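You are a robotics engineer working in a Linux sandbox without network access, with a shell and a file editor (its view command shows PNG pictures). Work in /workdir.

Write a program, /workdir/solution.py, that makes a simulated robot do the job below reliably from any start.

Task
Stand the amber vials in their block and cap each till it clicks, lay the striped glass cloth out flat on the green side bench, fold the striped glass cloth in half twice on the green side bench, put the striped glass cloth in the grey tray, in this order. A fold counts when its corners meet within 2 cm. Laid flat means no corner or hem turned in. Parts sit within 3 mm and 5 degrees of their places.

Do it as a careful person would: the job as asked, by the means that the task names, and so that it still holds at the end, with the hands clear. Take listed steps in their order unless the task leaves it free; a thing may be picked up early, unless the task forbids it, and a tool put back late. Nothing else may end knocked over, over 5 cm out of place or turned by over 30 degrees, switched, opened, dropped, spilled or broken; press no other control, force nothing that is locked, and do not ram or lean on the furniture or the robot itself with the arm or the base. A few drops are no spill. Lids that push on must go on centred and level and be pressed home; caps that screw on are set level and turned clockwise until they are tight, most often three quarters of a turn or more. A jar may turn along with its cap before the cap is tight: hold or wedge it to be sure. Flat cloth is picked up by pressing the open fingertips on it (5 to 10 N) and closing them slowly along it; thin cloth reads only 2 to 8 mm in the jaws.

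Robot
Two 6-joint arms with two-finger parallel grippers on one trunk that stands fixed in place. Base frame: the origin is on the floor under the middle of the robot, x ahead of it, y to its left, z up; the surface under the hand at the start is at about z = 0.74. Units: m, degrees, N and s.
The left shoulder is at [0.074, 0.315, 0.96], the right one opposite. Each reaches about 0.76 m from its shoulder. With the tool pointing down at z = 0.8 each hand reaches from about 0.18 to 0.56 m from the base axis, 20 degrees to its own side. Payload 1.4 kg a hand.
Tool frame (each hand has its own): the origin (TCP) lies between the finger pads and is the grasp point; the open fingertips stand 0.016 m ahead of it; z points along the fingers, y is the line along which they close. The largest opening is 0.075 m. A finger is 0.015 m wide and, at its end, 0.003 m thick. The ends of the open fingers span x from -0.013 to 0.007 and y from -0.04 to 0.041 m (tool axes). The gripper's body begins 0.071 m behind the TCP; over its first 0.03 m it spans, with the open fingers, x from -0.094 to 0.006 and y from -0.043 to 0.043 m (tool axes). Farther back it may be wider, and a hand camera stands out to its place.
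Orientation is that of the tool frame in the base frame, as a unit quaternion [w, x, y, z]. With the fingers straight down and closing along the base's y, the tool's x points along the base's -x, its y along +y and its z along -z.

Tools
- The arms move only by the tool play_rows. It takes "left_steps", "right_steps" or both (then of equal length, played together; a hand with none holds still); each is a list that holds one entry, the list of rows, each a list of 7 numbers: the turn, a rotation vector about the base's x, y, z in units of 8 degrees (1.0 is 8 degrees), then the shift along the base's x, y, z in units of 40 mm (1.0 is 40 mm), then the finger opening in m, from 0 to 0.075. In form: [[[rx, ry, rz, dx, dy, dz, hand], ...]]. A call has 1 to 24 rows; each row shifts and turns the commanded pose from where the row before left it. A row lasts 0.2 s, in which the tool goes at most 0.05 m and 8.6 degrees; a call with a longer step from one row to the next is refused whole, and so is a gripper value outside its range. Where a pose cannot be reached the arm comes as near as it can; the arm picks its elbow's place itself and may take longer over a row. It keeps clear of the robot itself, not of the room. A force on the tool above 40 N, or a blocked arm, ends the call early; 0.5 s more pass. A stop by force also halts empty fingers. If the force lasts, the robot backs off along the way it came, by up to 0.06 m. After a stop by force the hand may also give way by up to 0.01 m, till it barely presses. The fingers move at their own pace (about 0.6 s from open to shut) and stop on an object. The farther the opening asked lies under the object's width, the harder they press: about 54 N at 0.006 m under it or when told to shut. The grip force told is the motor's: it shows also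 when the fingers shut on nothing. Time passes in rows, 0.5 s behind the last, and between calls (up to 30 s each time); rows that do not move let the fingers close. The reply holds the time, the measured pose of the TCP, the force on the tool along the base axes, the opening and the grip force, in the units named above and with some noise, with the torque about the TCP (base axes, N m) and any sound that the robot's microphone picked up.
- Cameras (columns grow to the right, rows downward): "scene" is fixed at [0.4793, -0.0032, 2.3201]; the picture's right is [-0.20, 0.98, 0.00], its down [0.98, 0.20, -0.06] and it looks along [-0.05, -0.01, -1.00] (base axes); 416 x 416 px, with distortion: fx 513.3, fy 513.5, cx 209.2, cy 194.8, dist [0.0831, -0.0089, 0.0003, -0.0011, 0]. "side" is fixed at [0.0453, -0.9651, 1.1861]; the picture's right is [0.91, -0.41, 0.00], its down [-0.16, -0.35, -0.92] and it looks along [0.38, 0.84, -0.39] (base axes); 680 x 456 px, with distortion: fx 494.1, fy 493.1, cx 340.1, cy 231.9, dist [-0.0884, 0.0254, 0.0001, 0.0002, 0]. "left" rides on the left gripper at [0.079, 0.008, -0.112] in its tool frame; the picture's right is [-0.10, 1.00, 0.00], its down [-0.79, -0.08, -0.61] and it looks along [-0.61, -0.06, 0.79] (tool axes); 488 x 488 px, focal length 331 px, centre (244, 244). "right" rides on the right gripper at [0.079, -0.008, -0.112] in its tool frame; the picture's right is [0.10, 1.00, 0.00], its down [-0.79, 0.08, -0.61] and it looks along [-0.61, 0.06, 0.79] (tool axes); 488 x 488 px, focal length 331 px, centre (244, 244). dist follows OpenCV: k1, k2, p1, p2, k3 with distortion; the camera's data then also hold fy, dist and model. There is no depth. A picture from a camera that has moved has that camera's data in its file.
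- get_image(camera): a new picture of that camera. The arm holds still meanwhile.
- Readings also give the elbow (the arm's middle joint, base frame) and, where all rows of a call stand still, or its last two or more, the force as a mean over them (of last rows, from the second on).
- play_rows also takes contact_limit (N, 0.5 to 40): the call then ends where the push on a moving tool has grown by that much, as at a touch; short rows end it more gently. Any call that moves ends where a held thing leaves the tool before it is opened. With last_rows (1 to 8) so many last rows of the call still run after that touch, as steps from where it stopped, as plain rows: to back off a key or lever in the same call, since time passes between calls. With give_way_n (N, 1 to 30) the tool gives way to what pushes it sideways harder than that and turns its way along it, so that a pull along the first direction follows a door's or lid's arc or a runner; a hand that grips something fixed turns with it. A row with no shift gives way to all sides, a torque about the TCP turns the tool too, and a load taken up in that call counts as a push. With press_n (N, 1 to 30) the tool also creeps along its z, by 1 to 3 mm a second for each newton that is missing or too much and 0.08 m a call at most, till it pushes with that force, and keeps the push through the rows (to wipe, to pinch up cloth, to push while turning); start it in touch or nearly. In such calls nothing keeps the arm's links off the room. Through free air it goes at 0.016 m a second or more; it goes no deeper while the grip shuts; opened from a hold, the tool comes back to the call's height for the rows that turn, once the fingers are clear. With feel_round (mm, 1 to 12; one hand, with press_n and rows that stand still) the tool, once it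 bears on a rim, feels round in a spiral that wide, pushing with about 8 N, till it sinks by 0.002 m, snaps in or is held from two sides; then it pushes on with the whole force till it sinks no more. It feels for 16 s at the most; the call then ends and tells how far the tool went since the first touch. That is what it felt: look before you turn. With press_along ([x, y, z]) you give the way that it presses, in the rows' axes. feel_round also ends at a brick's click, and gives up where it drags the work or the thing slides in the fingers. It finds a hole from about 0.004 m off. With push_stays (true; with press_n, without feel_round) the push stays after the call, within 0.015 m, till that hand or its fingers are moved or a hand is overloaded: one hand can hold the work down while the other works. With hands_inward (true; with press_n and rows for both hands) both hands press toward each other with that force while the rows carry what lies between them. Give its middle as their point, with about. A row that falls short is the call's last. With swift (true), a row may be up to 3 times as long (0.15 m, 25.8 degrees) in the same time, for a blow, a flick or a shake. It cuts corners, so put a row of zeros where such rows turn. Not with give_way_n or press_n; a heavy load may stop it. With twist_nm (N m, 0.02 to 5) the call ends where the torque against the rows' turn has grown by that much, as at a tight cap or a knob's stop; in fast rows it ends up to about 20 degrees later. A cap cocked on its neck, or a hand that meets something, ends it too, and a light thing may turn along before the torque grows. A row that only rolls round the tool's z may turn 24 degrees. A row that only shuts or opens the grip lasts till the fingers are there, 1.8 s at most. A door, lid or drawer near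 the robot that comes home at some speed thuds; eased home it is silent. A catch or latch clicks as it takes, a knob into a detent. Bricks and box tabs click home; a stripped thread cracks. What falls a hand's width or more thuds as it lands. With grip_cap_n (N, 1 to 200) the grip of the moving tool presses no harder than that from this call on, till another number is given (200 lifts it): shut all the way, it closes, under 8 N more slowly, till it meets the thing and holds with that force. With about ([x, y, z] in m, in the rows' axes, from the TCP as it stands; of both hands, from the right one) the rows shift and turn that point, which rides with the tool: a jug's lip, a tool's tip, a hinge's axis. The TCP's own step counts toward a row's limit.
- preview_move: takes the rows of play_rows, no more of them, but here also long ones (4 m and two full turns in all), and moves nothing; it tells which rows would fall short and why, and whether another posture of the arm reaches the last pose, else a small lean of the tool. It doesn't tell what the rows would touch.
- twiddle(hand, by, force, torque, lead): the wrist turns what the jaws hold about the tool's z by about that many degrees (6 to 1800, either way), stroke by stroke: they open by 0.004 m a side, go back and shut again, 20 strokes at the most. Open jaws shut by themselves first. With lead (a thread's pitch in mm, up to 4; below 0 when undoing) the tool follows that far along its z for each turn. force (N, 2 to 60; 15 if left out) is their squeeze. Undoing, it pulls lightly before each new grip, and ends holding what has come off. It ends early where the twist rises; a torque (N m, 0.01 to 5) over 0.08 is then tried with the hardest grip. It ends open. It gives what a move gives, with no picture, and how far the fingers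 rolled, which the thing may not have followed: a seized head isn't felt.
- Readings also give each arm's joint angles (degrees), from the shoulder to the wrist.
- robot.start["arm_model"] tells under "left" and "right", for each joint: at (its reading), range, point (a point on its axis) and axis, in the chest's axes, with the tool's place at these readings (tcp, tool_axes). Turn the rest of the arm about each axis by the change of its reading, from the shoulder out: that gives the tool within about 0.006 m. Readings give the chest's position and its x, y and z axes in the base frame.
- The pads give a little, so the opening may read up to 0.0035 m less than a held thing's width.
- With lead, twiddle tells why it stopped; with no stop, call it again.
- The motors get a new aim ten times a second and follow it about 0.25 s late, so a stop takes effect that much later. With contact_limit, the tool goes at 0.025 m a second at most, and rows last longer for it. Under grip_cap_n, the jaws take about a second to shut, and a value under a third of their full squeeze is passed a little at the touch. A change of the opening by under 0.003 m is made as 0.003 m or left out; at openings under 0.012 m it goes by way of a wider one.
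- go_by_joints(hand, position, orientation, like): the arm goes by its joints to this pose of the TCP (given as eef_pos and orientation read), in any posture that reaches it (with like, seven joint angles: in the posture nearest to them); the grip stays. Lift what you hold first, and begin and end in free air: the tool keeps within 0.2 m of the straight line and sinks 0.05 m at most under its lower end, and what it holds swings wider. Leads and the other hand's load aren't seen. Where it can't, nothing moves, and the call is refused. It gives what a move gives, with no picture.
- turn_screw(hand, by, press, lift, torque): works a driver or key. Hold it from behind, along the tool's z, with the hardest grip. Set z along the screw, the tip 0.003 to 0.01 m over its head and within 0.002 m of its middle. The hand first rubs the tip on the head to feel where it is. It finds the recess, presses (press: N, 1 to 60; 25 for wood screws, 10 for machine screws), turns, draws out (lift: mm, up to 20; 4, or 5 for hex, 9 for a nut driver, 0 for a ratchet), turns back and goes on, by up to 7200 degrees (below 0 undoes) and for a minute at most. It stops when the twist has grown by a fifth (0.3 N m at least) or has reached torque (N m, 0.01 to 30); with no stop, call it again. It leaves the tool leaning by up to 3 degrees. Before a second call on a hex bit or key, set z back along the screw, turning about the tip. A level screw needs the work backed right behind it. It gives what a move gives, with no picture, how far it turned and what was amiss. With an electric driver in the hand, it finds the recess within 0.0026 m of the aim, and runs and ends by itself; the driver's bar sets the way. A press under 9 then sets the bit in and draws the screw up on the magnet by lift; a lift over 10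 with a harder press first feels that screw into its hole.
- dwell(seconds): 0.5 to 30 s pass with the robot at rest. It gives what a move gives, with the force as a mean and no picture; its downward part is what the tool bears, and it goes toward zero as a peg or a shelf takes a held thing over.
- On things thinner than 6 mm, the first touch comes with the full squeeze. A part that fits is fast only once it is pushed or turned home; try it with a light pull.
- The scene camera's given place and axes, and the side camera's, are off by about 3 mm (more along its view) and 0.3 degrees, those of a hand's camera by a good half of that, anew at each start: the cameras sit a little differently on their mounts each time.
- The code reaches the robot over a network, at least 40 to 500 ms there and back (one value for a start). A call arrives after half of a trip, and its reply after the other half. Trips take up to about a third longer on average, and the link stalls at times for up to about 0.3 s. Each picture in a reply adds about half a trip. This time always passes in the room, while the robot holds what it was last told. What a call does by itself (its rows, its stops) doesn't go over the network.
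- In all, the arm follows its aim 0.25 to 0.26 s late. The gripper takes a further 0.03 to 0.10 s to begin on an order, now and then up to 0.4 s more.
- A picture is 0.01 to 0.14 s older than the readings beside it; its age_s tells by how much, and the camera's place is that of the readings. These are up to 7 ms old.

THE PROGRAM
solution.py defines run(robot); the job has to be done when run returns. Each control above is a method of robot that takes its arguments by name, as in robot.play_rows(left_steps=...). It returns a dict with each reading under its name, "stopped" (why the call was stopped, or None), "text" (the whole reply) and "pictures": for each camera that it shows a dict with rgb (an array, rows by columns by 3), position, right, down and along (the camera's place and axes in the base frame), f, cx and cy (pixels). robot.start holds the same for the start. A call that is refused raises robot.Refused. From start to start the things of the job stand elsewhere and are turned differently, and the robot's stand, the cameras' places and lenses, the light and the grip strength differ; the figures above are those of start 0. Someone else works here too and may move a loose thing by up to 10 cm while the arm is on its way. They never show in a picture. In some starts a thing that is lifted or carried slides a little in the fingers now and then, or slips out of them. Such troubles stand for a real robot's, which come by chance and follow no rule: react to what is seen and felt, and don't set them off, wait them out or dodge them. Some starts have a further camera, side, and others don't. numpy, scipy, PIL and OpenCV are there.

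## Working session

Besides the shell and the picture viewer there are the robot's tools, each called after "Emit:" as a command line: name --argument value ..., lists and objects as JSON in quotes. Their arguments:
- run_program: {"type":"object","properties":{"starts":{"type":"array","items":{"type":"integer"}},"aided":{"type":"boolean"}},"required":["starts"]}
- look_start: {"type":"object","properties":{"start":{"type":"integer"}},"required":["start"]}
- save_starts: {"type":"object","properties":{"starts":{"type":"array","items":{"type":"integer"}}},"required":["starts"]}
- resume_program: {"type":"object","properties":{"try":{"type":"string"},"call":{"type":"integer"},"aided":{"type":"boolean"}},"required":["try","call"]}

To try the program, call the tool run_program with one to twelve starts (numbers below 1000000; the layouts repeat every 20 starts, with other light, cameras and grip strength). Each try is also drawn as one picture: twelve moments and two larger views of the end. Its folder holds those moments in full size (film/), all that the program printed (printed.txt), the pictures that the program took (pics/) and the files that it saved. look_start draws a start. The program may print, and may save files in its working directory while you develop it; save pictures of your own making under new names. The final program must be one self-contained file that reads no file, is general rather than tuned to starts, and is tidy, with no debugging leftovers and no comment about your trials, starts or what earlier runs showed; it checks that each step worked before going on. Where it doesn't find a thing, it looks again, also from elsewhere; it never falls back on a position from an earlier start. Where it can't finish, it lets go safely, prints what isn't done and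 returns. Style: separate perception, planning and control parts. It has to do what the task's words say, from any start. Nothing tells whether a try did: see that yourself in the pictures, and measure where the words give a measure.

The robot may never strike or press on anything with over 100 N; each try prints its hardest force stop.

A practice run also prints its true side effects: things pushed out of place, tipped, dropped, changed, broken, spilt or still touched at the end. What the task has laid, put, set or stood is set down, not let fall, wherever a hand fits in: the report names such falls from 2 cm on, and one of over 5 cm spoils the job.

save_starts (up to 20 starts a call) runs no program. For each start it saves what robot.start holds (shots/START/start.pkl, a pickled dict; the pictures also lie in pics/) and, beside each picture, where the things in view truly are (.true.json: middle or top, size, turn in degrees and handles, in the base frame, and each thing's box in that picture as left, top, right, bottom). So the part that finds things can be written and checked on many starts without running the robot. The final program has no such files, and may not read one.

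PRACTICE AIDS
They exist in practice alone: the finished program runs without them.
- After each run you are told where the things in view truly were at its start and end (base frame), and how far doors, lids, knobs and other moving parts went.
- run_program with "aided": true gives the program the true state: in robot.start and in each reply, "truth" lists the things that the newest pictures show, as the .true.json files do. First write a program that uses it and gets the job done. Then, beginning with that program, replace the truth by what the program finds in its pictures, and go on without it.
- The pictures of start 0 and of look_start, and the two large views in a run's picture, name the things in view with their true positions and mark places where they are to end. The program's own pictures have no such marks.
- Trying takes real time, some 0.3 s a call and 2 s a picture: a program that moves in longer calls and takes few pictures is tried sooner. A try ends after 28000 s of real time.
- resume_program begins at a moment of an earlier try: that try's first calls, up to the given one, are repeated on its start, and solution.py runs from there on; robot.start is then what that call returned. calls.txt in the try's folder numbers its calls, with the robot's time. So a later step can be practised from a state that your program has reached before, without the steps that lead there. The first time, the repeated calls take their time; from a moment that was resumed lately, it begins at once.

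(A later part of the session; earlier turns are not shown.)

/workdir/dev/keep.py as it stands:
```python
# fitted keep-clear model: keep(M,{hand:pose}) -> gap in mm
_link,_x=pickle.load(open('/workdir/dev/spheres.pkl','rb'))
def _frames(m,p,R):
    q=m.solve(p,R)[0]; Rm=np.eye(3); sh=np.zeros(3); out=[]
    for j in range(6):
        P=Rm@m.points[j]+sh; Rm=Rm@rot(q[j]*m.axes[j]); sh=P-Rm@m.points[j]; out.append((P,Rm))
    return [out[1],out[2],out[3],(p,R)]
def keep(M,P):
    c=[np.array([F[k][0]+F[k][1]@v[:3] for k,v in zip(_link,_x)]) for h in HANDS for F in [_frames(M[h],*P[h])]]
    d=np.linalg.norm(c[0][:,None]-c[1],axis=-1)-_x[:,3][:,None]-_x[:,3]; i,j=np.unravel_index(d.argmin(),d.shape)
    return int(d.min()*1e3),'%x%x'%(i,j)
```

```bash
cd /workdir; cat src/b_ucloth.py; cat dev/x_log.py; cat dev/e32.py; cat dev/mk.sh
```

```text
# =====================================================================================================
# Perception: the cloth
# =====================================================================================================

CLOTH_LENGTH, CLOTH_WIDTH, STRIPE_WIDTH, STRIPE_PITCH = 0.474, 0.336, 0.009, 0.056
VIAL_TOP = BLOCK_TOP + 0.04


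def heap_posts(views, survey):
    """The crumpled cloth as posts: the largest patch where no picture shows the bare bench or a landmark."""
    near, y = survey.bench.pose[0], survey.block.pose[1]
    plan = Plan((near + 0.01, y - 0.7), (near + BENCH_DEPTH - 0.01, y + 0.1), 0.008)
    levels = np.array([greenness(view, plan.pixels(view, BENCH_Z + 0.004)) for view in views])
    mask = np.any(levels < 0.4, axis=0) & ~np.any(levels > 0.6, axis=0)
    mask &= ~survey.block.covers(plan.xy, BLOCK_SIZE, 0.015) & ~survey.tray.covers(plan.xy, TRAY_SIZE, 0.02)
    depth = ndimage.distance_transform_edt(largest(ndimage.binary_opening(mask, iterations=2))) * plan.cell
    return [(*plan.xy[i, j], 0.004, BENCH_Z + min(1.2 * depth[i, j], 0.07)) for i, j in np.argwhere(depth > 0)
            if depth[i, j] < 0.02 or i % 2 == j % 2 == 0]


def shows_cloth(view, in_tray):
    """Per pixel, 1 on the cloth and 0 on the green bench and on dark things; the tray differs by its cool colour."""
    levels = [1 - view.green / view.bench_green, view.light - view.bench_light + 1.7]
    return np.clip(np.min(levels + [(view.red + view.amber + 0.05) / 0.1] * in_tray, axis=0), 0, 1)


def prism(points, top):
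    return np.array([at_height(point, z) for point in points for z in (BENCH_Z, top)])


def hide_vials(view, block):
    for centre in block.placed(hole_centres()):
        view.hide(prism(circle(CAP.radius, 8)[0] + centre, VIAL_TOP), 2)


def without_landmarks(view, survey, hide_tray=True):
    """The picture with the block, the vials and the tray marked as telling nothing."""
    view = copy.copy(view)
    view.clear = view.clear.copy()
    hide_vials(view, survey.block)
    view.hide(prism(survey.block.placed(rectangle(BLOCK_SIZE, 0, 1.0, 0)[0]), BLOCK_TOP), 2)
    if hide_tray:
        view.hide(prism(survey.tray.placed(rectangle(TRAY_SIZE, 0, 1.0, 0.008)[0]), TRAY_TOP), 2)
    return view


def edge_offset(view, point, inward):
    """How far inward of this point an edge of the cloth lies that runs across that way, or 0 if it does not show."""
    steps = np.arange(-0.035, 0.035, 0.0005)
    pixels = view.project(point + 0.004 * UP + steps[:, None] * inward + np.arange(-0.07, 0.07, 0.004)[:, None, None] * np.cross(inward, UP))
    cloth, clear = sample(shows_cloth(view, False), pixels) > 0.5, sample(view.clear, pixels) > 0.99
    edges = [steps[k] for k, line in zip(cloth.argmax(axis=1), clear) if k >= 6 and line[k - 6:k + 6].all()]
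    note("  edges", np.round(np.array(edges) * 1e3).astype(int).tolist())
    return np.median(edges) if len(edges) > 5 else 0.0


class ClothMap:
    """The cloth seen from above, pieced together from pictures."""

    def __init__(self, views, survey, in_tray=False):
        self.survey, self.in_tray, near = survey, in_tray, survey.bench.pose[0]
        plan = self.plan = Plan((near + 0.002, max(survey.ends[0], -0.8)), (near + BENCH_DEPTH - 0.01, min(survey.ends[1], 0.8)), 0.002)
        z, weights, layers = BENCH_Z + (0.008 if in_tray else 0.002), [], []
        for view in (without_landmarks(view, survey, not in_tray) for view in views):
            inside = cv2.distanceTransform(np.pad(view.clear, 1).astype(np.uint8), cv2.DIST_L2, 3)[1:-1, 1:-1]
            images = np.dstack([inside, shows_cloth(view, in_tray), view.red]).astype(np.float32)
            seen = cv2.remap(images, plan.pixels(view, z).astype(np.float32), None, cv2.INTER_LINEAR)
            height, spread = view.position[2] - z, np.sum((plan.xy - view.position[:2]) ** 2, axis=-1)
            weights.append(np.clip(seen[..., 0] / 15 - 0.07, 0, 1) ** 2 * height ** 6 / (height ** 2 + spread) ** 5)
            layers.append(np.moveaxis(seen[..., 1:], -1, 0))
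        weights, layers = np.array(weights), np.array(layers)
        self.known = weights.max(axis=0) > 0
        self.cover, self.red = np.sum(weights[:, None] * layers, axis=0) / np.maximum(weights.sum(axis=0), 1e-12)
        solid = ndimage.binary_dilation(ndimage.binary_erosion(self.cover > 0.5, iterations=3), iterations=10)
        labels, count = ndimage.label(ndimage.binary_opening(solid & (self.cover > 0.5)))
        striped = np.bincount(labels[self.red > 0.25], minlength=count + 2)[1:]
        self.mask = ndimage.binary_fill_holes(labels == striped.argmax() + 1) & (striped.max() > 60)
        self.cells = np.pad(plan.xy[self.mask], ((0, 0), (0, 1)), constant_values=BENCH_Z)
        self.area = len(self.cells) * plan.cell ** 2 / (CLOTH_LENGTH * CLOTH_WIDTH)
        rims = cv2.findContours(self.mask.astype(np.uint8), cv2.RETR_EXTERNAL, cv2.CHAIN_APPROX_NONE)[0]
        self.outline = np.array([plan.point(index[::-1]) for rim in rims for index in rim[:, 0]]).reshape(-1, 3)

    def at(self, layer, points):
        return ndimage.map_coordinates(layer.astype(np.float32), self.plan.index(points).T, order=1)

    def found(self):
        return self.area > 0.03

    def unseen_rim(self):
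        """The points of the outline beyond which the pictures show nothing."""
        rim, survey = self.outline, self.survey
        beside = survey.tray.covers(rim, TRAY_SIZE, 0.02) & (not self.in_tray) | survey.block.covers(rim, BLOCK_SIZE, 0.025)
        return rim[(self.at(ndimage.binary_dilation(~self.known, iterations=2), rim) > 0.5) & ~beside]

    def inward(self, point, radius=0.05):
        """The direction from a point of the outline into the cloth."""
        return unit(self.cells[np.linalg.norm(self.cells - point, axis=1) < radius].mean(axis=0) - point)

    @cached_property
    def tips(self):
        """The places where the outline turns sharply outward or touches its hull."""
        rim = self.outline
        back, on = (unit_rows(np.roll(rim, shift, axis=0) - rim) for shift in (11, -11))
        hollow = self.at(self.mask, rim + 0.008 * unit_rows(back + on)) < 0.5
        sharpness = np.sum(back * on, axis=1) - 2 * hollow + np.linspace(0, 1e-6, len(rim))
        numbers = list(np.nonzero((sharpness > -0.7) & (sharpness == ndimage.maximum_filter1d(sharpness, 25, mode="wrap")))[0])
        for point in cv2.approxPolyDP(cv2.convexHull(rim[:, :2].astype(np.float32)), 0.008, True)[:, 0]:
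            distances = np.linalg.norm(rim[:, :2] - point, axis=1)
            numbers += [distances.argmin()] * bool(distances[numbers].min(initial=1.0) > 0.03)
        return [Tip(self, number) for number in numbers]

    @cached_property
    def stripes(self):
        """The points that lie on stripes, and the stripes' bearings there."""
        slope = np.gradient(ndimage.gaussian_filter(np.clip(self.red, 0, 0.6), 1.0))
        doubled = ndimage.gaussian_filter((slope[0] + 1j * slope[1]) ** 2, 2.5)
        on = self.mask & (self.red > 0.25)
        return self.cells[on[self.mask]], np.degrees(np.angle(-doubled[on])) / 2

    def shows_hem(self, start, end, inward):
        """How much of the strip along this line has only stripes that run along it, as beside a long edge on top."""
        (points, bearings), length = self.stripes, norm(end - start)
        share, depth = (points - start) @ (end - start) / length ** 2, (points - start) @ inward
        parallel, strip = np.abs(wrap(2 * (bearings - bearing(end - start)))) < 50, (depth > -0.015) & (depth < 0.08)
        one_stripe = STRIPE_WIDTH * 0.14 * length / self.plan.cell ** 2
        good, bad = (np.histogram(share[strip & which], 6, (0.08, 0.92))[0] / one_stripe for which in (parallel, ~parallel))
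        return np.mean((good > 0.45) & (bad < np.maximum(0.35, 0.6 * good))) - 0.5 * bad.mean()

    def span(self, point, way, reach=0.35):
        """How far back and how far on the line through a point of the cloth stays on it."""
        steps = np.arange(-reach, reach, 0.0005)
        cover = np.where(ndimage.binary_erosion(self.mask, iterations=2), 1, self.cover)
        return steps[np.nonzero(largest(self.at(cover, point + steps[:, None] * way) > 0.5) | (np.abs(steps) < 0.0004))[0][[0, -1]]]


class Tip:
    """A place where the outline sticks out, and how well it matches a corner of the cloth that lies open."""

    def __init__(self, seen, number):
        rim = np.roll(seen.outline, -number, axis=0)
        self.point, self.inward, self.match = rim[0], seen.inward(rim[0]), 0.0
        self.long = self.short = self.red_hem = None
        legs = [part[:np.argmax(far > 0.055)][4:] for part in (rim, rim[::-1]) for far in [np.linalg.norm(part - rim[0], axis=1)]]
        if min(map(len, legs)) < 8:
            return
        middles = [leg.mean(axis=0) for leg in legs]
        ways = [unit(np.linalg.svd(leg - middle)[2][0]) for leg, middle in zip(legs, middles)]
        ways = [way * np.sign(way @ (middle - rim[0])) for way, middle in zip(ways, middles)]
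        skew = abs(np.degrees(np.arcsin(np.clip(ways[0] @ ways[1], -1, 1))))
        if skew > 35 or unit(ways[0] + ways[1]) @ self.inward < 0.5:
            return
        vertex = middles[0] + ways[0] * np.linalg.lstsq(np.column_stack([ways[0], -ways[1]]), middles[1] - middles[0], rcond=None)[0][0]
        crooked = max(np.std(np.cross(leg, way)[:, 2]) for leg, way in zip(legs, ways))
        u, v = (grid.reshape(-1, 1) for grid in np.meshgrid(np.arange(0.006, 0.056, 0.004), np.arange(0.002, 0.072, 0.002)))
        fits = []
        for long, red_hem, shift in np.ndindex(2, 2, 3):
            first = (STRIPE_PITCH - STRIPE_WIDTH / 2, STRIPE_WIDTH / 2)[red_hem] + 0.003 * (shift - 1)
            stripes = np.exp(-(((v[:, 0] - first + STRIPE_PITCH / 2) % STRIPE_PITCH - STRIPE_PITCH / 2) / 0.005) ** 2) * (red_hem | (v[:, 0] > 0.02))
            red = np.clip(seen.at(seen.red, vertex + u * ways[long] + v * ways[1 - long]), 0.1, 0.5)
            fits.append((np.corrcoef(stripes, red + 1e-9 * u[:, 0])[0, 1], long, red_hem))
        likeness, long, red_hem = max(fits)
        self.long, self.short, self.red_hem = ways[long], ways[1 - long], bool(red_hem)
        self.match = likeness - max(skew - 10, 0) / 100 - 100 * max(crooked - 0.0012, 0) - 25 * max(norm(vertex - rim[0]) - 0.005, 0)
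        if self.is_corner():
            self.inward = unit(self.long + self.short)

    def is_corner(self):
        return self.match > 0.55


class Quad:
    """The cloth's outline as four corners: near left, near right, far right and far left."""

    def __init__(self, seen):
        self.seen, rim = seen, seen.outline
        points, bearings = seen.stripes
        turn = np.degrees(np.angle(np.exp(4j * np.radians(bearings)).sum())) / 4
        self.ahead, self.left = direction(turn), direction(turn + 90)
        self.stripes_across = np.mean(np.abs(wrap(2 * (bearings - turn))) > 90) > 0.5
        numbers = [int(np.argmax(rim @ direction(turn + angle))) for angle in (135, 225, 315, 45)]
        self.corners = rim[numbers]
        self.centre = self.corners.mean(axis=0)
        self.sides = np.linalg.norm(np.roll(self.corners, -1, axis=0) - self.corners, axis=1)
        self.size = np.ptp(rim @ self.ahead), np.ptp(rim @ self.left)
        self.matches = np.array([max((tip.match for tip in seen.tips if norm(tip.point - corner) < 0.015), default=0.0)
                                 for corner in self.corners])
        chords = self.corners[:, :2].astype(np.float32)
        offsets = np.array([-cv2.pointPolygonTest(chords, (float(x), float(y)), True) for x, y, _ in rim])
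        self.bulge, self.dent = offsets.max(), -offsets.min()

    def end(self, side, ahead=0.0):
        """The point of the left (1) or right (-1) end so far ahead of its middle, and the way inward from there."""
        near, far = self.corners[[0, 3] if side > 0 else [1, 2]]
        inward = unit(np.cross(near - far, UP)) * -side
        points = (near + far) / 2 + 0.03 * inward + (ahead + np.linspace(-0.02, 0.02, 5))[:, None] * unit(far - near)
        return points[2] + np.median([self.seen.span(point, inward)[0] for point in points]) * inward, inward

    def hem_middle(self, side):
        """As end, for the open cloth. The middle is found by the stripe that runs beside it, away from the red hem."""
        seen, (point, inward) = self.seen, self.end(side)
        to_red_hem = np.sign((seen.stripes[0].mean(axis=0) - self.centre) @ self.ahead) * self.ahead
        line = point + np.arange(-0.028, 0.02, 0.0005)[:, None] * to_red_hem
        red = np.mean([seen.at(seen.red, line + depth * inward) for depth in (0.014, 0.02, 0.026)], axis=0)
        return line[ndimage.gaussian_filter1d(red, 5).argmax()] + STRIPE_WIDTH / 2 * to_red_hem, inward

    def true_corner(self, number):
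        """Where this corner ought to lie, and the way out to it."""
        across, along, opposite = self.corners[[3 - number, number ^ 1, number ^ 2]]
        long, short = unit(across - opposite), unit(along - opposite)
        ideal, outward = across + along - opposite, unit(long + short)
        inside = ideal - 0.08 * outward
        rim = inside + self.seen.span(inside, outward)[1] * outward
        return (self.corners[number] if self.matches[number] > 0.7 else rim + np.clip((ideal - rim) @ outward, 0.008, 0.025) * outward), outward

    def is_open(self):
        """Whether most of the cloth lies open, its long side from left to right."""
        return self.seen.area > 0.88 and self.stripes_across

    def is_flat(self, least_match):
        short = np.abs(self.sides - np.tile((CLOTH_LENGTH, CLOTH_WIDTH), 2)) / np.tile((0.025, 0.02), 2)
        return self.seen.area > 0.94 and short.max() < 1 and self.matches.min() > least_match and self.bulge < 0.015 and self.dent < 0.02

    def is_folded(self, times):
        """Whether the outline is roughly that of the cloth folded in half so many times."""
        excess = np.array(self.size) - (CLOTH_WIDTH / 2, CLOTH_LENGTH / times)
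        return bool(self.stripes_across and -0.04 < excess.min() and excess.max() < 0.06 and self.seen.area > 0.4 / times)

    def mismatch(self, times):
        """How far the outline is from that of a fold whose corners meet; up to 1 they do."""
        seen, centre = self.seen, self.centre
        (right, left), (near, far) = seen.span(centre, self.left), seen.span(centre, self.ahead)
        depths = np.array([np.ptp(seen.span(centre + along * self.left, self.ahead)) for along in np.linspace(right + 0.02, left - 0.02, 5)])
        ends = np.array([seen.span(centre + along * self.ahead, self.left) for along in np.linspace(near + 0.02, far - 0.02, 3)])
        depth, length, least_match = ((0.166, 0.477, 0.8), (0.174, 0.237, 0.6))[times - 1]
        note("  measures", np.round(depths * 1e3), np.round(np.ptp(ends, axis=1) * 1e3), np.round((ends[2] - ends[0]) * 1e3), np.round(np.array(self.size) * 1e3), np.round(self.matches, 2), round(self.bulge * 1e3))
        return max(np.abs(depths - depth).max() / 0.008, np.abs(np.ptp(ends, axis=1) - length).max() / 0.008,
                   np.abs(ends[2] - ends[0]).max() / (0.007 * times), (np.array(self.size) - (depth, length)).max() / 0.01,
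                   (1 - self.matches[2:].min()) / (1 - least_match), self.bulge / 0.015)


import pickle, time, json
np.set_printoptions(precision=4, suppress=True, linewidth=160)
_LOG=open('note.txt','w')
def note(*a):
    print(*a,file=_LOG); _LOG.flush()
class Log:
    def __init__(s,robot):
        s.r=robot; s.Refused=robot.Refused; s.start=robot.start; s.log=[('start',{},s.slim(robot.start))]; s.n=0; s.truth=robot.start.get('truth'); s.t0=time.time()
    def slim(s,r):
        r=dict(r); r['pictures']={c:{k:v for k,v in p.items() if k!='rgb'} for c,p in r.get('pictures',{}).items()}; return r
    def __getattr__(s,n):
        def f(**k):
            t=time.time()
            r=getattr(s.r,n)(**k); r['real']=time.time()-t; s.log.append((n,k,s.slim(r))); s.n+=1
            if r.get('truth'): s.truth=r['truth']
            ex={a:b for a,b in r.items() if not (a.startswith(('left_','right_','chest','stopped in')) or 'allow a turn' in a or a in('text','t','truth','pictures','real','taken')) and b is not None}
            if ex: note('   #%d t=%s %s'%(s.n,r.get('t'),n),ex)
            return r
        return f
    def save(s):
        pickle.dump(s.log,open('log.pkl','wb')); note('real time',time.time()-s.t0)
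    def thing(s,name): return [t for t in s.truth if name in t['name']]
_DBG=[]; _R=[]
def dbg(view,things,name,mark=None):
    im=view.rgb[:,:,::-1].copy(); im[view.clear==0]=im[view.clear==0]*0.7+(40,0,0); k=2
    im=cv2.resize(im,None,fx=k,fy=k,interpolation=cv2.INTER_CUBIC); px=[]
    for K,f,a in things: px+=list(view.project(f+K.outline(view.position-f-0.5*K.height*a,a)[0]))
    if mark is not None: px+=list(view.project(mark.outline(view)[1]))
    for q in px: cv2.circle(im,tuple(int(round(v)) for v in np.clip((q+0.5)*k-0.5,-99,1999)),1,(0,255,255),-1)
    cv2.imwrite('d%03d_%s.png'%(_R[0].n,name),im[60:620,200:760])
def truth_near(p):
    t=[t for t in (_R[0].truth or []) if 'centre' in t]
    if not t: return ''
    t=sorted(t,key=lambda t:norm(np.array(t['centre'])-p))[:2]
    return [(a['name'][:7],np.round((np.array(a['centre'])-p)*1e3).astype(int).tolist()[:2],a.get('foot_top_z'),a.get('tilt')) for a in t if norm((np.array(a['centre'])-p)[:2])<0.02]
def run(robot):
    R=Log(robot); _R.append(R)
    try: go(R)
    except Exception:
        import traceback; note(traceback.format_exc()); print(traceback.format_exc()[-300:])
    finally: R.save()
def cloth_truth():
    c=_R[0].thing('cloth') if _R[0].truth else []
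    return (np.array(c[0]['own_corners']),c[0]) if c else (None,None)
def tell(tag):
    C,c=cloth_truth()
    if C is None: return note('T',tag,'#',_R[0].n)
    d=lambda i,j:int(norm(C[i]-C[j])*1e3)
    note('T',tag,'#',_R[0].n,'t',_R[0].log[-1][2].get('t'),str(np.round(C*1e3).astype(int).tolist()).replace(' ',''),c['lies_open'],'top',c['top_z'],'d01,32,03,12,02,13',d(0,1),d(3,2),d(0,3),d(1,2),d(0,2),d(1,3))
def truth(tag,cam='side'):
    R=_R[0]
    if not R.truth: return
    if cam is None: R.get_image(camera='scene'); return tell(tag)
    for k in {cam,'side'}:
        if k in R.start['pictures']: cv2.imwrite('s%03d_%s_%s.png'%(R.n,tag.split()[0],k),R.get_image(camera=k)['pictures'][k]['rgb'][:,:,::-1])
    if 'side' not in R.start['pictures']: R.get_image(camera='scene')
    tell(tag)
_LAST={}
def mosaic(views,plan,z=.742):
    ws=[];ims=[]
    for v in views:
        px=plan.pixels(v,z).astype(np.float32); ins=cv2.remap(cv2.distanceTransform(np.pad(v.clear,1).astype(np.uint8),cv2.DIST_L2,3)[1:-1,1:-1],px,None,cv2.INTER_LINEAR)
        h=v.position[2]-z; sp=np.sum((plan.xy-v.position[:2])**2,-1); ws.append((np.clip(ins/15-.07,0,1)**2*h**6/(h*h+sp)**5)**4+1e-20); ims.append(cv2.remap(v.rgb[:,:,::-1].copy(),px,None,cv2.INTER_CUBIC))
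    ws=np.array(ws); return ((ws[...,None]*np.array(ims)).sum(0)/ws.sum(0)[...,None]).astype(np.uint8)
def show(m,tag,views):
    c=(m.outline.max(0)+m.outline.min(0))/2 if len(m.outline) else vec(.45,0,0); plan=Plan(c[:2]-(.25,.325),c[:2]+(.25,.325),.001); im=mosaic(views,plan)[:500,:650].copy()
    f=lambda p:tuple(np.clip(plan.index(p)[::-1],-99,1999).astype(int).tolist()); C,c=cloth_truth()
    for k,p in enumerate([] if C is None else C): cv2.circle(im,f(p),9,(0,255,255) if k in(1,2) else (255,0,255),1)
    cv2.putText(im,'%d:%d %.2f'%(START,_R[0].n,m.area),(4,24),0,.8,(0,255,255),2)
    _LAST.update(im=im,f=f,name='m%04d.jpg'%_R[0].n); cv2.imwrite(_LAST['name'],im); tell(tag)
    S=m.survey; _LOOKS.append(dict(n=_R[0].n,ns=[v.n for v in views],C=C,tray=S.tray.pose.copy(),block=S.block.pose.copy(),open=c and c['lies_open'])); pickle.dump(_LOOKS,open('looks.pkl','wb'))
_LOOKS=[]
_picture=Arms.picture
def _numbered(s,*a,**k):
    v=_picture(s,*a,**k); v.n=_R[0].n; return v
Arms.picture=_numbered
def mark_places(places):
    for h,p in places.items(): cv2.line(_LAST['im'],*[_LAST['f'](p[:3]+k*.025*direction(p[3]+90)) for k in (1,-1)],(255,80,0),2)
    cv2.imwrite(_LAST['name'],_LAST['im'])
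def tell_quad(q,edges=()):
    note('Q %.2f'%q.seen.area,np.round(q.sides*1e3),np.round(q.matches,2),'%.0f %.0f'%(q.bulge*1e3,q.dent*1e3),'flat' if q.is_flat() else '')
def vary(*a): pass
import os
START=int(os.getcwd().split('start')[-1].split('_')[0]) if 'start' in os.getcwd() else 0
def closed(*a): pass

def closeup(C,hand,point,tag):
    pose=gaze(C.models[hand],point,.25,-C.models[hand].radial(point),0,120)
    if pose is None: return
    C.tips.go({hand:pose}); v=C.arms.picture(hand); plan=Plan(point[:2]-.11,point[:2]+.11,.0005); im=mosaic([v],plan)[:436,:436].copy(); T,c=cloth_truth()
    for k,p in enumerate([] if T is None else T): cv2.circle(im,tuple(np.clip(plan.index(p)[::-1],-99,1999).astype(int).tolist()),14,(0,255,255) if k in(1,2) else (255,0,255),1)
    cv2.drawMarker(im,(220,220),(255,80,0),0,10); cv2.putText(im,'%d:%d %s'%(START,_R[0].n,tag),(4,24),0,.8,(0,255,255),2); cv2.imwrite('c%04d.jpg'%_R[0].n,im); tell('close-'+tag)

def hanging(view,survey,spot):
    im=view.rgb[:,:,::-1].copy(); T,c=cloth_truth(); s=sight_of_tip(view,survey,spot); P=lambda p:tuple(np.clip(view.project(p),-99,999).astype(int).tolist())
    for k,p in enumerate([] if T is None else T): cv2.circle(im,P(p),7,(0,255,255) if k in(1,2) else (255,0,255),1)
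    if s is not None: cv2.drawMarker(im,P(s),(255,80,0),0,14)
    cv2.imwrite('h%04d.jpg'%_R[0].n,im); tell('hanging')
import traceback
RNG=np.random.default_rng(START)
class Late(Exception): pass
def now(): return [l[2]['t'] for l in _R[0].log if l[2].get('t') is not None][-1]
LIMIT=[1700]
def vary(tag,g):
    if tag=='stow':
        r,d=[(58.,0.),(58.,.008),(42.,.016)][START%3]; OPT.update(roll=r,drift=d); return note('STOW',r,d)
    if tag in ('fold_lengthwise','fold_across'): return note({'fold_across':'FOLD 2'}.get(tag,'FOLD 1'))
    if now()>LIMIT[0]: raise Late()
    if tag=='iron': return note('IRON',g)
    note('V',tag,dict(side=int(g.side),merit=round(float(g.merit),1),m=[round(float(t.match),2) for t in g.tips.values()]))
def tell_quad(q): note('Q %.2f'%q.seen.area,np.round(q.sides*1e3),np.round(q.matches,2),'%.0f %.0f'%(q.bulge*1e3,q.dent*1e3),'flat' if q.is_flat(.8) else '')
_done=SpreadPlan.is_done
def is_done(self,quad):
    _done(self,quad); return quad.is_flat(np.interp(self.open_looks,(1,3,5),(.75,.6,.2))) or quad.is_open() and now()>LIMIT[0]-60
SpreadPlan.is_done=is_done
def go(R):
    W=Workplace(R); W.calibrate(); V=VialWork(W); V.run(); note('VIALS',V.filled,V.unclicked,now())
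    C=ClothWork(W); C.TIME_ALLOWED=1e5; OPT['slack']=5.0; LIMIT[0]=now()+520; crashes=0
    try:
        while now()<LIMIT[0]-150:
            note('CYCLE',now())
            try: C.attempt(C.work_through)
            except Late: raise
            except Exception:
                note('CRASH',traceback.format_exc()); crashes+=1
                if crashes>3: break
                C.let_go()
            note('DONE',[int(v) for v in C.done.values()])
            if C.done[C.STEPS[3]]: break
    except Late: pass
#!/bin/bash
# mk.sh exp [rundir]: builds solution.py for an experiment
cd /workdir
cat src/a_geom.py src/b_cam.py src/b_survey.py src/b_things.py $(ls src/b_u*.py src/[c-e]_*.py 2>/dev/null) dev/x_log.py > solution.py
if [ -n "$2" ]; then python3 - "$2" >> solution.py <<'PY'
import pickle,sys
s=pickle.load(open(sys.argv[1]+'/log.pkl','rb'))[0][2]
print('START0=',repr(pickle.dumps(s)))
PY
fi
cat dev/$1.py >> solution.py
python3 -m py_compile solution.py
```

```bash
cd /workdir; ls runs | tail -14; cat dev/t_f3.py; python3 dev/t_f3.py 032 2>&1 | head -40; python3 dev/t_f3.py 031 2>&1 | head -50
```

```text
031_start516
031_start518
032_start520
032_start521
032_start522
032_start523
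032_start524
032_start525
032_start526
032_start527
032_start528
032_start529
032_start530
032_start531
import re,sys,glob,numpy as np
def C(l): return np.array(eval(re.search(r'\[\[.*\]\]',l).group(0)),float)
I=lambda v:str(np.round(v).astype(int).tolist()).replace(' ','')
for run in sys.argv[1:]:
  for d in sorted(glob.glob('/workdir/runs/%s_start*'%run)):
    L=open(d+'/note.txt',errors='ignore').read().split('\n'); cur=None; last=None
    for l in L:
        if l.startswith('FOLD 2'): cur=dict(head=re.sub("[{}':,]",'',l[7:]),b=last,op=None,laid=None,at='')
        if cur and l.startswith('  lifted'): cur['op']=float(re.findall(r'0\.\d+',l)[0])*1e3
        if cur and l.startswith('  nip'): cur['nip']=[np.array(x.split(),float) for x in re.findall(r'\[([^\]]*)\]',l)]
        if cur and l.startswith('  at'): cur['at']=l[4:]
        if cur and l.startswith('T laid') and '[[' in l: cur['laid']=C(l)
        if l.startswith('T look') and '[[' in l:
            last=C(l)
            if cur and 'nip' in cur:
                b=cur['b']; o=np.argsort(b[:,1]); top,bot=o[:2],o[2:]; top=top[np.argsort(b[top,2])]; e,h,s,t=cur['nip'][:4]
                print(d[-12:],'#'+l.split()[3],cur['head'],'op',cur['op'],'edge-c %d hem-c %d'%(e[1]-b[top,1].mean(),h[1]-b[bot,1].mean()),'bottom moved',I((last[bot]-b[bot]).mean(0)[:2]),'top-bottom',I(last[top[0]]-last[bot].mean(0)),I(last[top[1]]-last[bot].mean(0)),'at',cur['at'])
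            cur=None
032_start520 #549  op 2.4 edge-c -16 hem-c 0 bottom moved [1,0] top-bottom [-24,-32,14] [-5,4,14] at  [ 5. -7. 12.]
032_start521 #494  op 2.4 edge-c 3 hem-c 1 bottom moved [2,-20] top-bottom [-10,2,19] [-2,23,19] at  [  4. -11.  11.]
032_start522 #423  op 3.0 edge-c 0 hem-c 3 bottom moved [4,-8] top-bottom [-29,-29,28] [-2,13,16] at  [ 4. -8. 12.]
032_start523 #464  op 5.8 edge-c -4 hem-c 2 bottom moved [4,2] top-bottom [0,-10,16] [7,-2,10] at  [ 5. -2. 10.]
032_start524 #624  op 3.2 edge-c -1 hem-c 1 bottom moved [3,6] top-bottom [-12,4,6] [-6,22,2] at  [ 4. -0. 12.]
032_start525 #541  op 3.8 edge-c -1 hem-c 10 bottom moved [-1,4] top-bottom [3,2,18] [9,10,11] at  [ 4. -5. 12.]
032_start526 #643  op 3.2 edge-c 3 hem-c 5 bottom moved [-2,10] top-bottom [-7,-14,21] [1,10,15] at  [ 4. -6. 13.]
032_start527 #428  op 2.4 edge-c -2 hem-c 2 bottom moved [3,4] top-bottom [-1,-24,21] [5,-1,19] at  [ 4. -5. 11.]
032_start528 #677  op 3.1 edge-c -1 hem-c 1 bottom moved [8,2] top-bottom [-8,2,20] [-50,-58,26] at  [ 3. -5. 11.]
032_start529 #520  op 3.3 edge-c -2 hem-c 16 bottom moved [2,-10] top-bottom [10,11,22] [12,34,6] at  [ 5. -5. 12.]
032_start530 #537  op 2.6 edge-c 1 hem-c 4 bottom moved [0,-16] top-bottom [-11,10,12] [-4,28,9] at  [  4. -10.  12.]
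032_start531 #654  op 2.6 edge-c 0 hem-c 3 bottom moved [3,2] top-bottom [0,-14,8] [4,2,12] at  [ 5. -5. 11.]
031_start468 #207 0.018 B op 6.0 edge-c -3 hem-c -1 bottom moved [0,2] top-bottom [0,-15,4] [4,-8,4] at  [ 0. -1. 13.]
031_start476 #227 0.018 B op 2.2 edge-c -2 hem-c 0 bottom moved [2,-11] top-bottom [-19,-18,4] [-10,0,6] at  [ 5. -9. 36.]
031_start490 #432 0.03 A op 4.0 edge-c -3 hem-c -3 bottom moved [3,-1] top-bottom [-2,-4,4] [-12,-9,10] at  [ 1.  2. 11.]
031_start508 #224 0.0 B op 6.3 edge-c -2 hem-c -3 bottom moved [4,0] top-bottom [-10,-16,20] [-6,-10,10] at  [ 1. -2. 14.]
031_start516 #272 0.0 B op 3.7 edge-c 0 hem-c 2 bottom moved [0,-13] top-bottom [-6,-11,10] [0,-5,7] at  [  2. -11.  40.]
```

```bash
cd /workdir; cat dev/sm.py; cat dev/f2t.py; cat dev/dry.py; cat dev/e31.py
```

```text
import re,sys,glob,numpy as np
def C(l): return np.array(eval(re.search(r'\[\[.*\]\]',l).group(0)),float)
def dm(c): return int(max(np.linalg.norm(a-b) for a in c for b in c))
for d in sorted(glob.glob('/workdir/runs/%s_start*'%sys.argv[1])):
    if sys.argv[2:] and d[-3:] not in sys.argv[2:]: continue
    out=[];st='';L=open(d+'/note.txt',errors='ignore').read().split('\n'); T=None
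    for l in L:
        if l.startswith('VIALS'): out.append('vials@%s'%l.split()[-1])
        elif l.startswith('V '): st=l.split()[1]; out.append('\n   %s%s'%(st,re.search(r"'m': (\[.*\])",l).group(1).replace(' ','')) +('' if st=='hang' else 's'+re.search(r"'side': (-?\d)",l).group(1)))
        elif l.startswith('  tail'): out.append('tail(%s)'%l.split()[-1].replace('np.float64(','').strip(')'))
        elif l.startswith('  taut'): out.append('taut'+l.split()[-1])
        elif l.startswith('  lifted') and not st=='' : out.append('o'+'/'.join('%.1f'%(1e3*float(x)) for x in re.findall(r'0\.\d+',l)))
        elif l.startswith('TROUBLE') or l.startswith('CRASH'): out.append('['+l[:60]+']')
        elif l.startswith('IRON'): out.append('\n   '+l)
        elif l.startswith(('FOLD','STOW')): st=l[:6]; out.append('\n   '+l)
        elif l.startswith('T look') and '[[' in l: T=C(l); n=l.split()[3]
        elif l.startswith('Q '):
            if st[:4] in('FOLD','STOW'):
                if T is not None: out.append('#%s -> %s'%(n,dm(T) if st!='FOLD 1' else [int(np.linalg.norm(T[i]-T[j])) for i,j in((0,1),(2,3))]))
            else: out.append('#%s -> %s'%(n if T is not None else '',re.sub(r'\s+',' ',l[2:]).replace('. ',' ').replace('0.','.')))
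        elif l.startswith('  mismatch'): out.append('mm'+l.split()[-1])
        elif l.startswith('   #') and 'stopped' in l: out.append('{'+re.sub(r'.*stopped.: .','',l)[:28]+'}')
    print(d[-3:],' '.join(out))
# f2t.py RUN starts...: before, over, laid (hand camera), side view, after
import glob,cv2,numpy as np,re,sys
rows=[]; S=300
for s in sys.argv[2:]:
    d='/workdir/runs/%s_start%s'%(sys.argv[1],s); L=open(d+'/note.txt',errors='ignore').read().split('\n'); row=None
    def pic(tag,n,cam='left'):
        fs=[f for f in glob.glob(d+'/s*_%s_%s.png'%(tag,cam)) if abs(int(re.findall(r's(\d+)_'+tag,f)[0])-n)<4]
        if not fs: return np.zeros((S,S,3),np.uint8)
        return cv2.resize(cv2.imread(fs[0])[:400,44:444],(S,S))
    for l in L:
        if l.startswith('FOLD 2'): row=[]
        if row is not None and l.startswith(('T nipped','T turned','T over','T laid')): row.append(pic(l.split()[1],int(l.split()[3])))
        if row is not None and l.startswith('T look'):
            im=cv2.imread(d+'/m%04d.jpg'%int(l.split()[3])); h,w=im.shape[:2]; b=cv2.resize(im[h//2-110:h//2+110,w//2-150:w//2+150],(410,S)); cv2.putText(b,s+':'+l.split()[3],(4,20),0,.6,(0,255,255),2); row.append(b)
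            rows.append(np.hstack(row)); row=None
W=max(r.shape[1] for r in rows); rows=[np.pad(r,((0,0),(0,W-r.shape[1]),(0,0))) for r in rows]
k=2 if W<1050 else 1; rows+=[rows[0]*0]*(-len(rows)%k)
cv2.imwrite('/workdir/dev/m0.png',np.vstack([np.hstack(rows[i:i+k]) for i in range(0,len(rows),k)]))
# kinematic dry run of the cloth primitives with a painted cloth
exec(open('/workdir/dev/rp.py').read())
import json,traceback
def truth(*a): pass
def show(*a): pass
def mark_places(*a): pass
exec(open('/workdir/dev/keep.py').read())
def gap(P,o): return keep(M,P)
def vary(*a): pass
def closed(*a): pass
def closeup(*a): pass
def hanging(*a): pass
LENGTHS=[]
CC=[0]
if os.environ.get('NOTE'):
    def note(*a):
        if a[0].strip()==os.environ['NOTE']: print(*a[1:],end='; ')
CAL=pickle.load(open('/workdir/runs/016_start4/cal.pkl','rb'))
class Bot:
    class Refused(Exception): pass
    def __init__(s):
        s.start=CAL['start']; s.r=dict(s.start); s.r['t']=0; s.M={h:ArmModel(s.start,h) for h in HANDS}; s.poly=None; s.W=None; s.bad=[]; s.taut=.55; globals()['M']=s.M; s.gap=(999,''); s.trunk=(999,''); s.lean=0
    def play_rows(s,**k):
        r=s.r=dict(s.r,stopped=None,text=''); tr={}
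        for h in HANDS:
            if h+'_steps' not in k: continue
            tr[h]=[]
            w,x,y,z=r[h+'_orientation']; Rm=Rotation.from_quat([x,y,z,w]).as_matrix(); p=np.array(r[h+'_eef_pos'])
            for row in k[h+'_steps'][0]:
                p=p+np.array(row[3:6])*.04; Rm=rot(np.radians(np.array(row[:3])*8))@Rm
                tr[h].append((p,Rm))
                if s.M[h].solve(p,Rm)[1]<-.3: s.bad.append((h,np.round(p,2).tolist(),round(s.M[h].solve(p,Rm)[1],1)))
            x,y,z,w=Rotation.from_matrix(Rm).as_quat(); r[h+'_orientation']=[w,x,y,z]; r[h+'_eef_pos']=p; r[h+'_opening']=max(row[6],.004)
        n=len(next(iter(tr.values())))
        for i in list(range(0,n,2))+[n-1]:
            P={h:tr[h][i] if h in tr else (np.array(r[h+'_eef_pos']),Rotation.from_quat(np.roll(r[h+'_orientation'],-1)).as_matrix()) for h in HANDS}
            g=gap(P,max(r['left_opening'],r['right_opening'])); who='@'+'/'.join('%s%d'%(f.name[:4],f.lineno) for f in traceback.extract_stack() if 'e_ucloth' in f.filename)[-16:]+':%d/%d'%(i,n)
            s.gap=min(s.gap,(g[0],g[1]+who))
            for p,Rm in P.values():
                b=p-.245*Rm[:,2]; s.trunk=min(s.trunk,(int(1e3*np.hypot(b[0],max(abs(b[1])-.08,0))),who)); s.lean=max(s.lean,int(np.degrees(np.arccos(-Rm[2,2]))))
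        r['t']+=.2*len(next(v for n,v in k.items() if 'steps' in n)[0])+.8
        return r
    def go_by_joints(s,**k): return s.r
    def get_image(s,camera):
        A=s.W.arms; m=A.model[camera]; p,Rm=A.read(camera); ax=Rm@m.seat[1]
        pic=dict(rgb=np.full((488,488,3),(110,150,118),np.uint8),position=p+Rm@m.seat[0],right=ax[:,0],down=ax[:,1],along=ax[:,2],f=331,cx=244,cy=244)
        v=HandView(pic,m,.075); (c,sx,sy,psi)=s.poly
        P=v.on_plane(np.stack(np.meshgrid(np.arange(488),np.arange(488)),-1),.742)-c; P=P@rot([0,0,np.radians(psi)]); ins=(abs(P[...,0])<sx/2)&(abs(P[...,1])<sy/2)
        pic['rgb'][ins]=(200,190,180); pic['rgb'][ins&((P[...,0]+sx/2)%.056<.009)]=(160,50,45)
        return dict(s.r,pictures={camera:pic})
def setup(k):
    T=json.load(open(glob.glob('/workdir/shots/%d/**/*scene*.true.json'%k,recursive=True)[0])); T=T if isinstance(T,list) else T.get('things',T)
    g=lambda n:[t for t in T if n in t['name']][-1]; c=lambda t:np.array(t.get('centre',t.get('top')))
    B=Bot(); W=B.W=Workplace(B); S=W.survey=Survey(W.models); b,t=g('block'),g('tray')
    turn=lambda t:np.radians(([v for n,v in t.items() if 'turn' in n or 'yaw' in n][0]+90+90)%180-90)
    S.bench.put((c(b)[0]-.2,0,0)); S.block.put((*c(b)[:2],turn(b))); S.tray.put((*c(t)[:2],turn(t))); S.ends=(c(b)[1]-1.06,c(b)[1]+.32)
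    Mover.find=lambda s:None
    return B,W,ClothWork(W)
def attempt(B,name,f):
    B.bad=[]; t=B.r['t']; B.gap=(999,''); B.trunk=(999,''); B.lean=0
    try: f(); res=''
    except Trouble as e: res='TROUBLE %s'%e
    except Exception: res=traceback.format_exc()[-600:]
    return ' %s %ds g%d%s t%d%s l%d %s%s'%(name,B.r['t']-t,*(B.gap if B.gap[0]<12 else (B.gap[0],'')),*(B.trunk if B.trunk[0]<195 else (B.trunk[0],'')),B.lean,res,B.bad[:1] or '')
FLIP=[False]
def tell_quad(q): pass
def vial_gap(B,W):
    return 0
if __name__=='__main__':
  for k in [int(a) for a in sys.argv[1:]]:
    B,W,C=setup(k); out=[]; CC[0]=C
    def lookq(c,sx,sy,psi=0,y=None): B.poly=(c,sx,sy,psi); return C.look(y and "left")
    ap=C.tips.apart; C.tips.apart=lambda:min(ap(),B.taut)
    def act(kind,c,sx,sy,taut=9,side=0):
        m=lookq(c,sx,sy).seen; B.taut=taut
        G=single_grasps(m,W.models) if kind=='hang' else [g for g in edge_grasps(m) if g.side==side]
        if kind=='deep':
            for g in G: g.tips['left'].match=.3
        P=SpreadPlan(W.models); P.wide=.045; ch=P.best_of(G,C.room())
        if ch is None: raise Trouble('no grasp %d'%len(G))
        if kind=='hang': B.poly=(vec(.43,0,BENCH_Z),.1,.2,0)
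        C.hang(*ch,.045) if kind=='hang' else C.spread_by(*ch,.045); B.taut=9
    out.append(attempt(B,'room',C.make_room))
    if not os.environ.get('FOLDS'):
        for y in (.1,-.1): out.append(attempt(B,'hang',lambda:act('hang',C.spot(y,y),.18,.25,.55)))
        for n in (1,-1): out.append(attempt(B,'edge%d'%n,lambda:act('edge',C.spot(),.336,.474,.43,n)))
        def unf(c,sx,sy):
            P=SpreadPlan(W.models); g,pl=P.choose(lookq(c,sx,sy),C.room()); assert P.wide<.04; B.taut=.43 if len(pl)>1 else .55; LENGTHS[:]=[.555]
            C.hang(g,pl,P.wide) if len(pl)==1 else C.spread_by(g,pl,P.wide); B.taut=9
        out.append(attempt(B,'unf1',lambda:unf(C.crease+(.07,0,0),.168,.474))); out.append(attempt(B,'unf2',lambda:unf(C.crease+(.07,.118,0),.174,.237)))
        q=lookq(C.spot(),.336,.474)
        for n in range(4): out.append(attempt(B,'tw%d'%n,lambda:C.smooth_corner(*q.true_corner(n))))
    out.append(attempt(B,'f1',lambda:C.fold_lengthwise(lookq(C.spot(),.336,.474))))
    mid=C.crease+(.07,0,0)
    out.append(attempt(B,'f2',lambda:C.fold_across(lookq(mid,.168,.474,0,.1))))
    out.append(attempt(B,'stow',lambda:C.stow(lookq(mid+(0,.118,0),.174,.237,0,.1))))
    out.append(attempt(B,'lookt',lambda:C.look('right')))
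    if k%2: out.append(attempt(B,'room2',C.make_room))
    out.append(attempt(B,'back',lambda:(C.put_back(C.tray),C.put_back(C.block))))
    print(k,'edge %.2f mid %.2f'%(C.edge,C.centre[1]),'|'.join(out),flush=True)
import traceback
RNG=np.random.default_rng(START)
class Late(Exception): pass
def now(): return [l[2]['t'] for l in _R[0].log if l[2].get('t') is not None][-1]
LIMIT=[1700]
PA=((.25,.076,14),(.5,.12,28),(.75,.08,41),(.92,.042,51),(1,.011,55)); PB=OPT['path']
def vary(tag,g):
    if tag=='fold_across':
        a,p=[(0.,PB),(.018,PB),(.034,PB),(.03,PA)][RNG.integers(4)]; OPT.update(ahead=a,path=p); return note('FOLD 2',a,'B' if p is PB else 'A')
    if tag in ('fold_lengthwise','stow'): return note({'stow':'STOW'}.get(tag,'FOLD 1'))
    if tag=='catch':
        OPT.update(rise=float(RNG.choice([.008,.018])),depth=float(RNG.choice([.015,.028]))); return note('CATCH',OPT['rise'],OPT['depth'])
    if now()>LIMIT[0]: raise Late()
    if tag=='iron': return note('IRON',g)
    note('V',tag,dict(side=int(g.side),merit=round(float(g.merit),1),m=[round(float(t.match),2) for t in g.tips.values()]))
def tell_quad(q): note('Q %.2f'%q.seen.area,np.round(q.sides*1e3),np.round(q.matches,2),'%.0f %.0f'%(q.bulge*1e3,q.dent*1e3),'flat' if q.is_flat(.8) else '')
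_done=SpreadPlan.is_done
def is_done(self,quad):
    _done(self,quad); return quad.is_flat(np.interp(self.open_looks,(1,3,5),(.75,.6,.2)))
SpreadPlan.is_done=is_done
_find=find_lowest_tip
def find_lowest_tip(views,survey,spot):
    tip=_find(views,survey,spot); T=cloth_truth()[0]
    if T is not None:
        low=T[T[:,2].argmin()]; note('  lowest',int(T[:,2].argmin()),np.round(low*1e3),'error',None if tip is None else np.round((tip-low)*1e3))
        if (tip is None or norm(tip-low)>.045) and low[2]<BENCH_Z+.16: note('  USING TRUTH'); return low
    return tip
_good=ClothWork.is_good
def is_good(self,quad,times):
    ok=_good(self,quad,times); T=cloth_truth()[0]
    return ok and (times==1 or T is None or max(norm(a-b) for a in T for b in T)<.026)
ClothWork.is_good=is_good
def go(R):
    W=Workplace(R); W.calibrate()
    C=ClothWork(W); C.block.home=W.survey.block.pose; C.TIME_ALLOWED=1e5; OPT['slack']=4.0; LIMIT[0]=now()+560; crashes=0
    try:
        while now()<LIMIT[0]-150:
            note('CYCLE',now())
            try: C.attempt(C.work_through)
            except Late: raise
            except Exception:
                note('CRASH',traceback.format_exc()); crashes+=1
                if crashes>3: break
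                C.let_go()
            note('DONE',[int(v) for v in C.done.values()])
    except Late: pass
```

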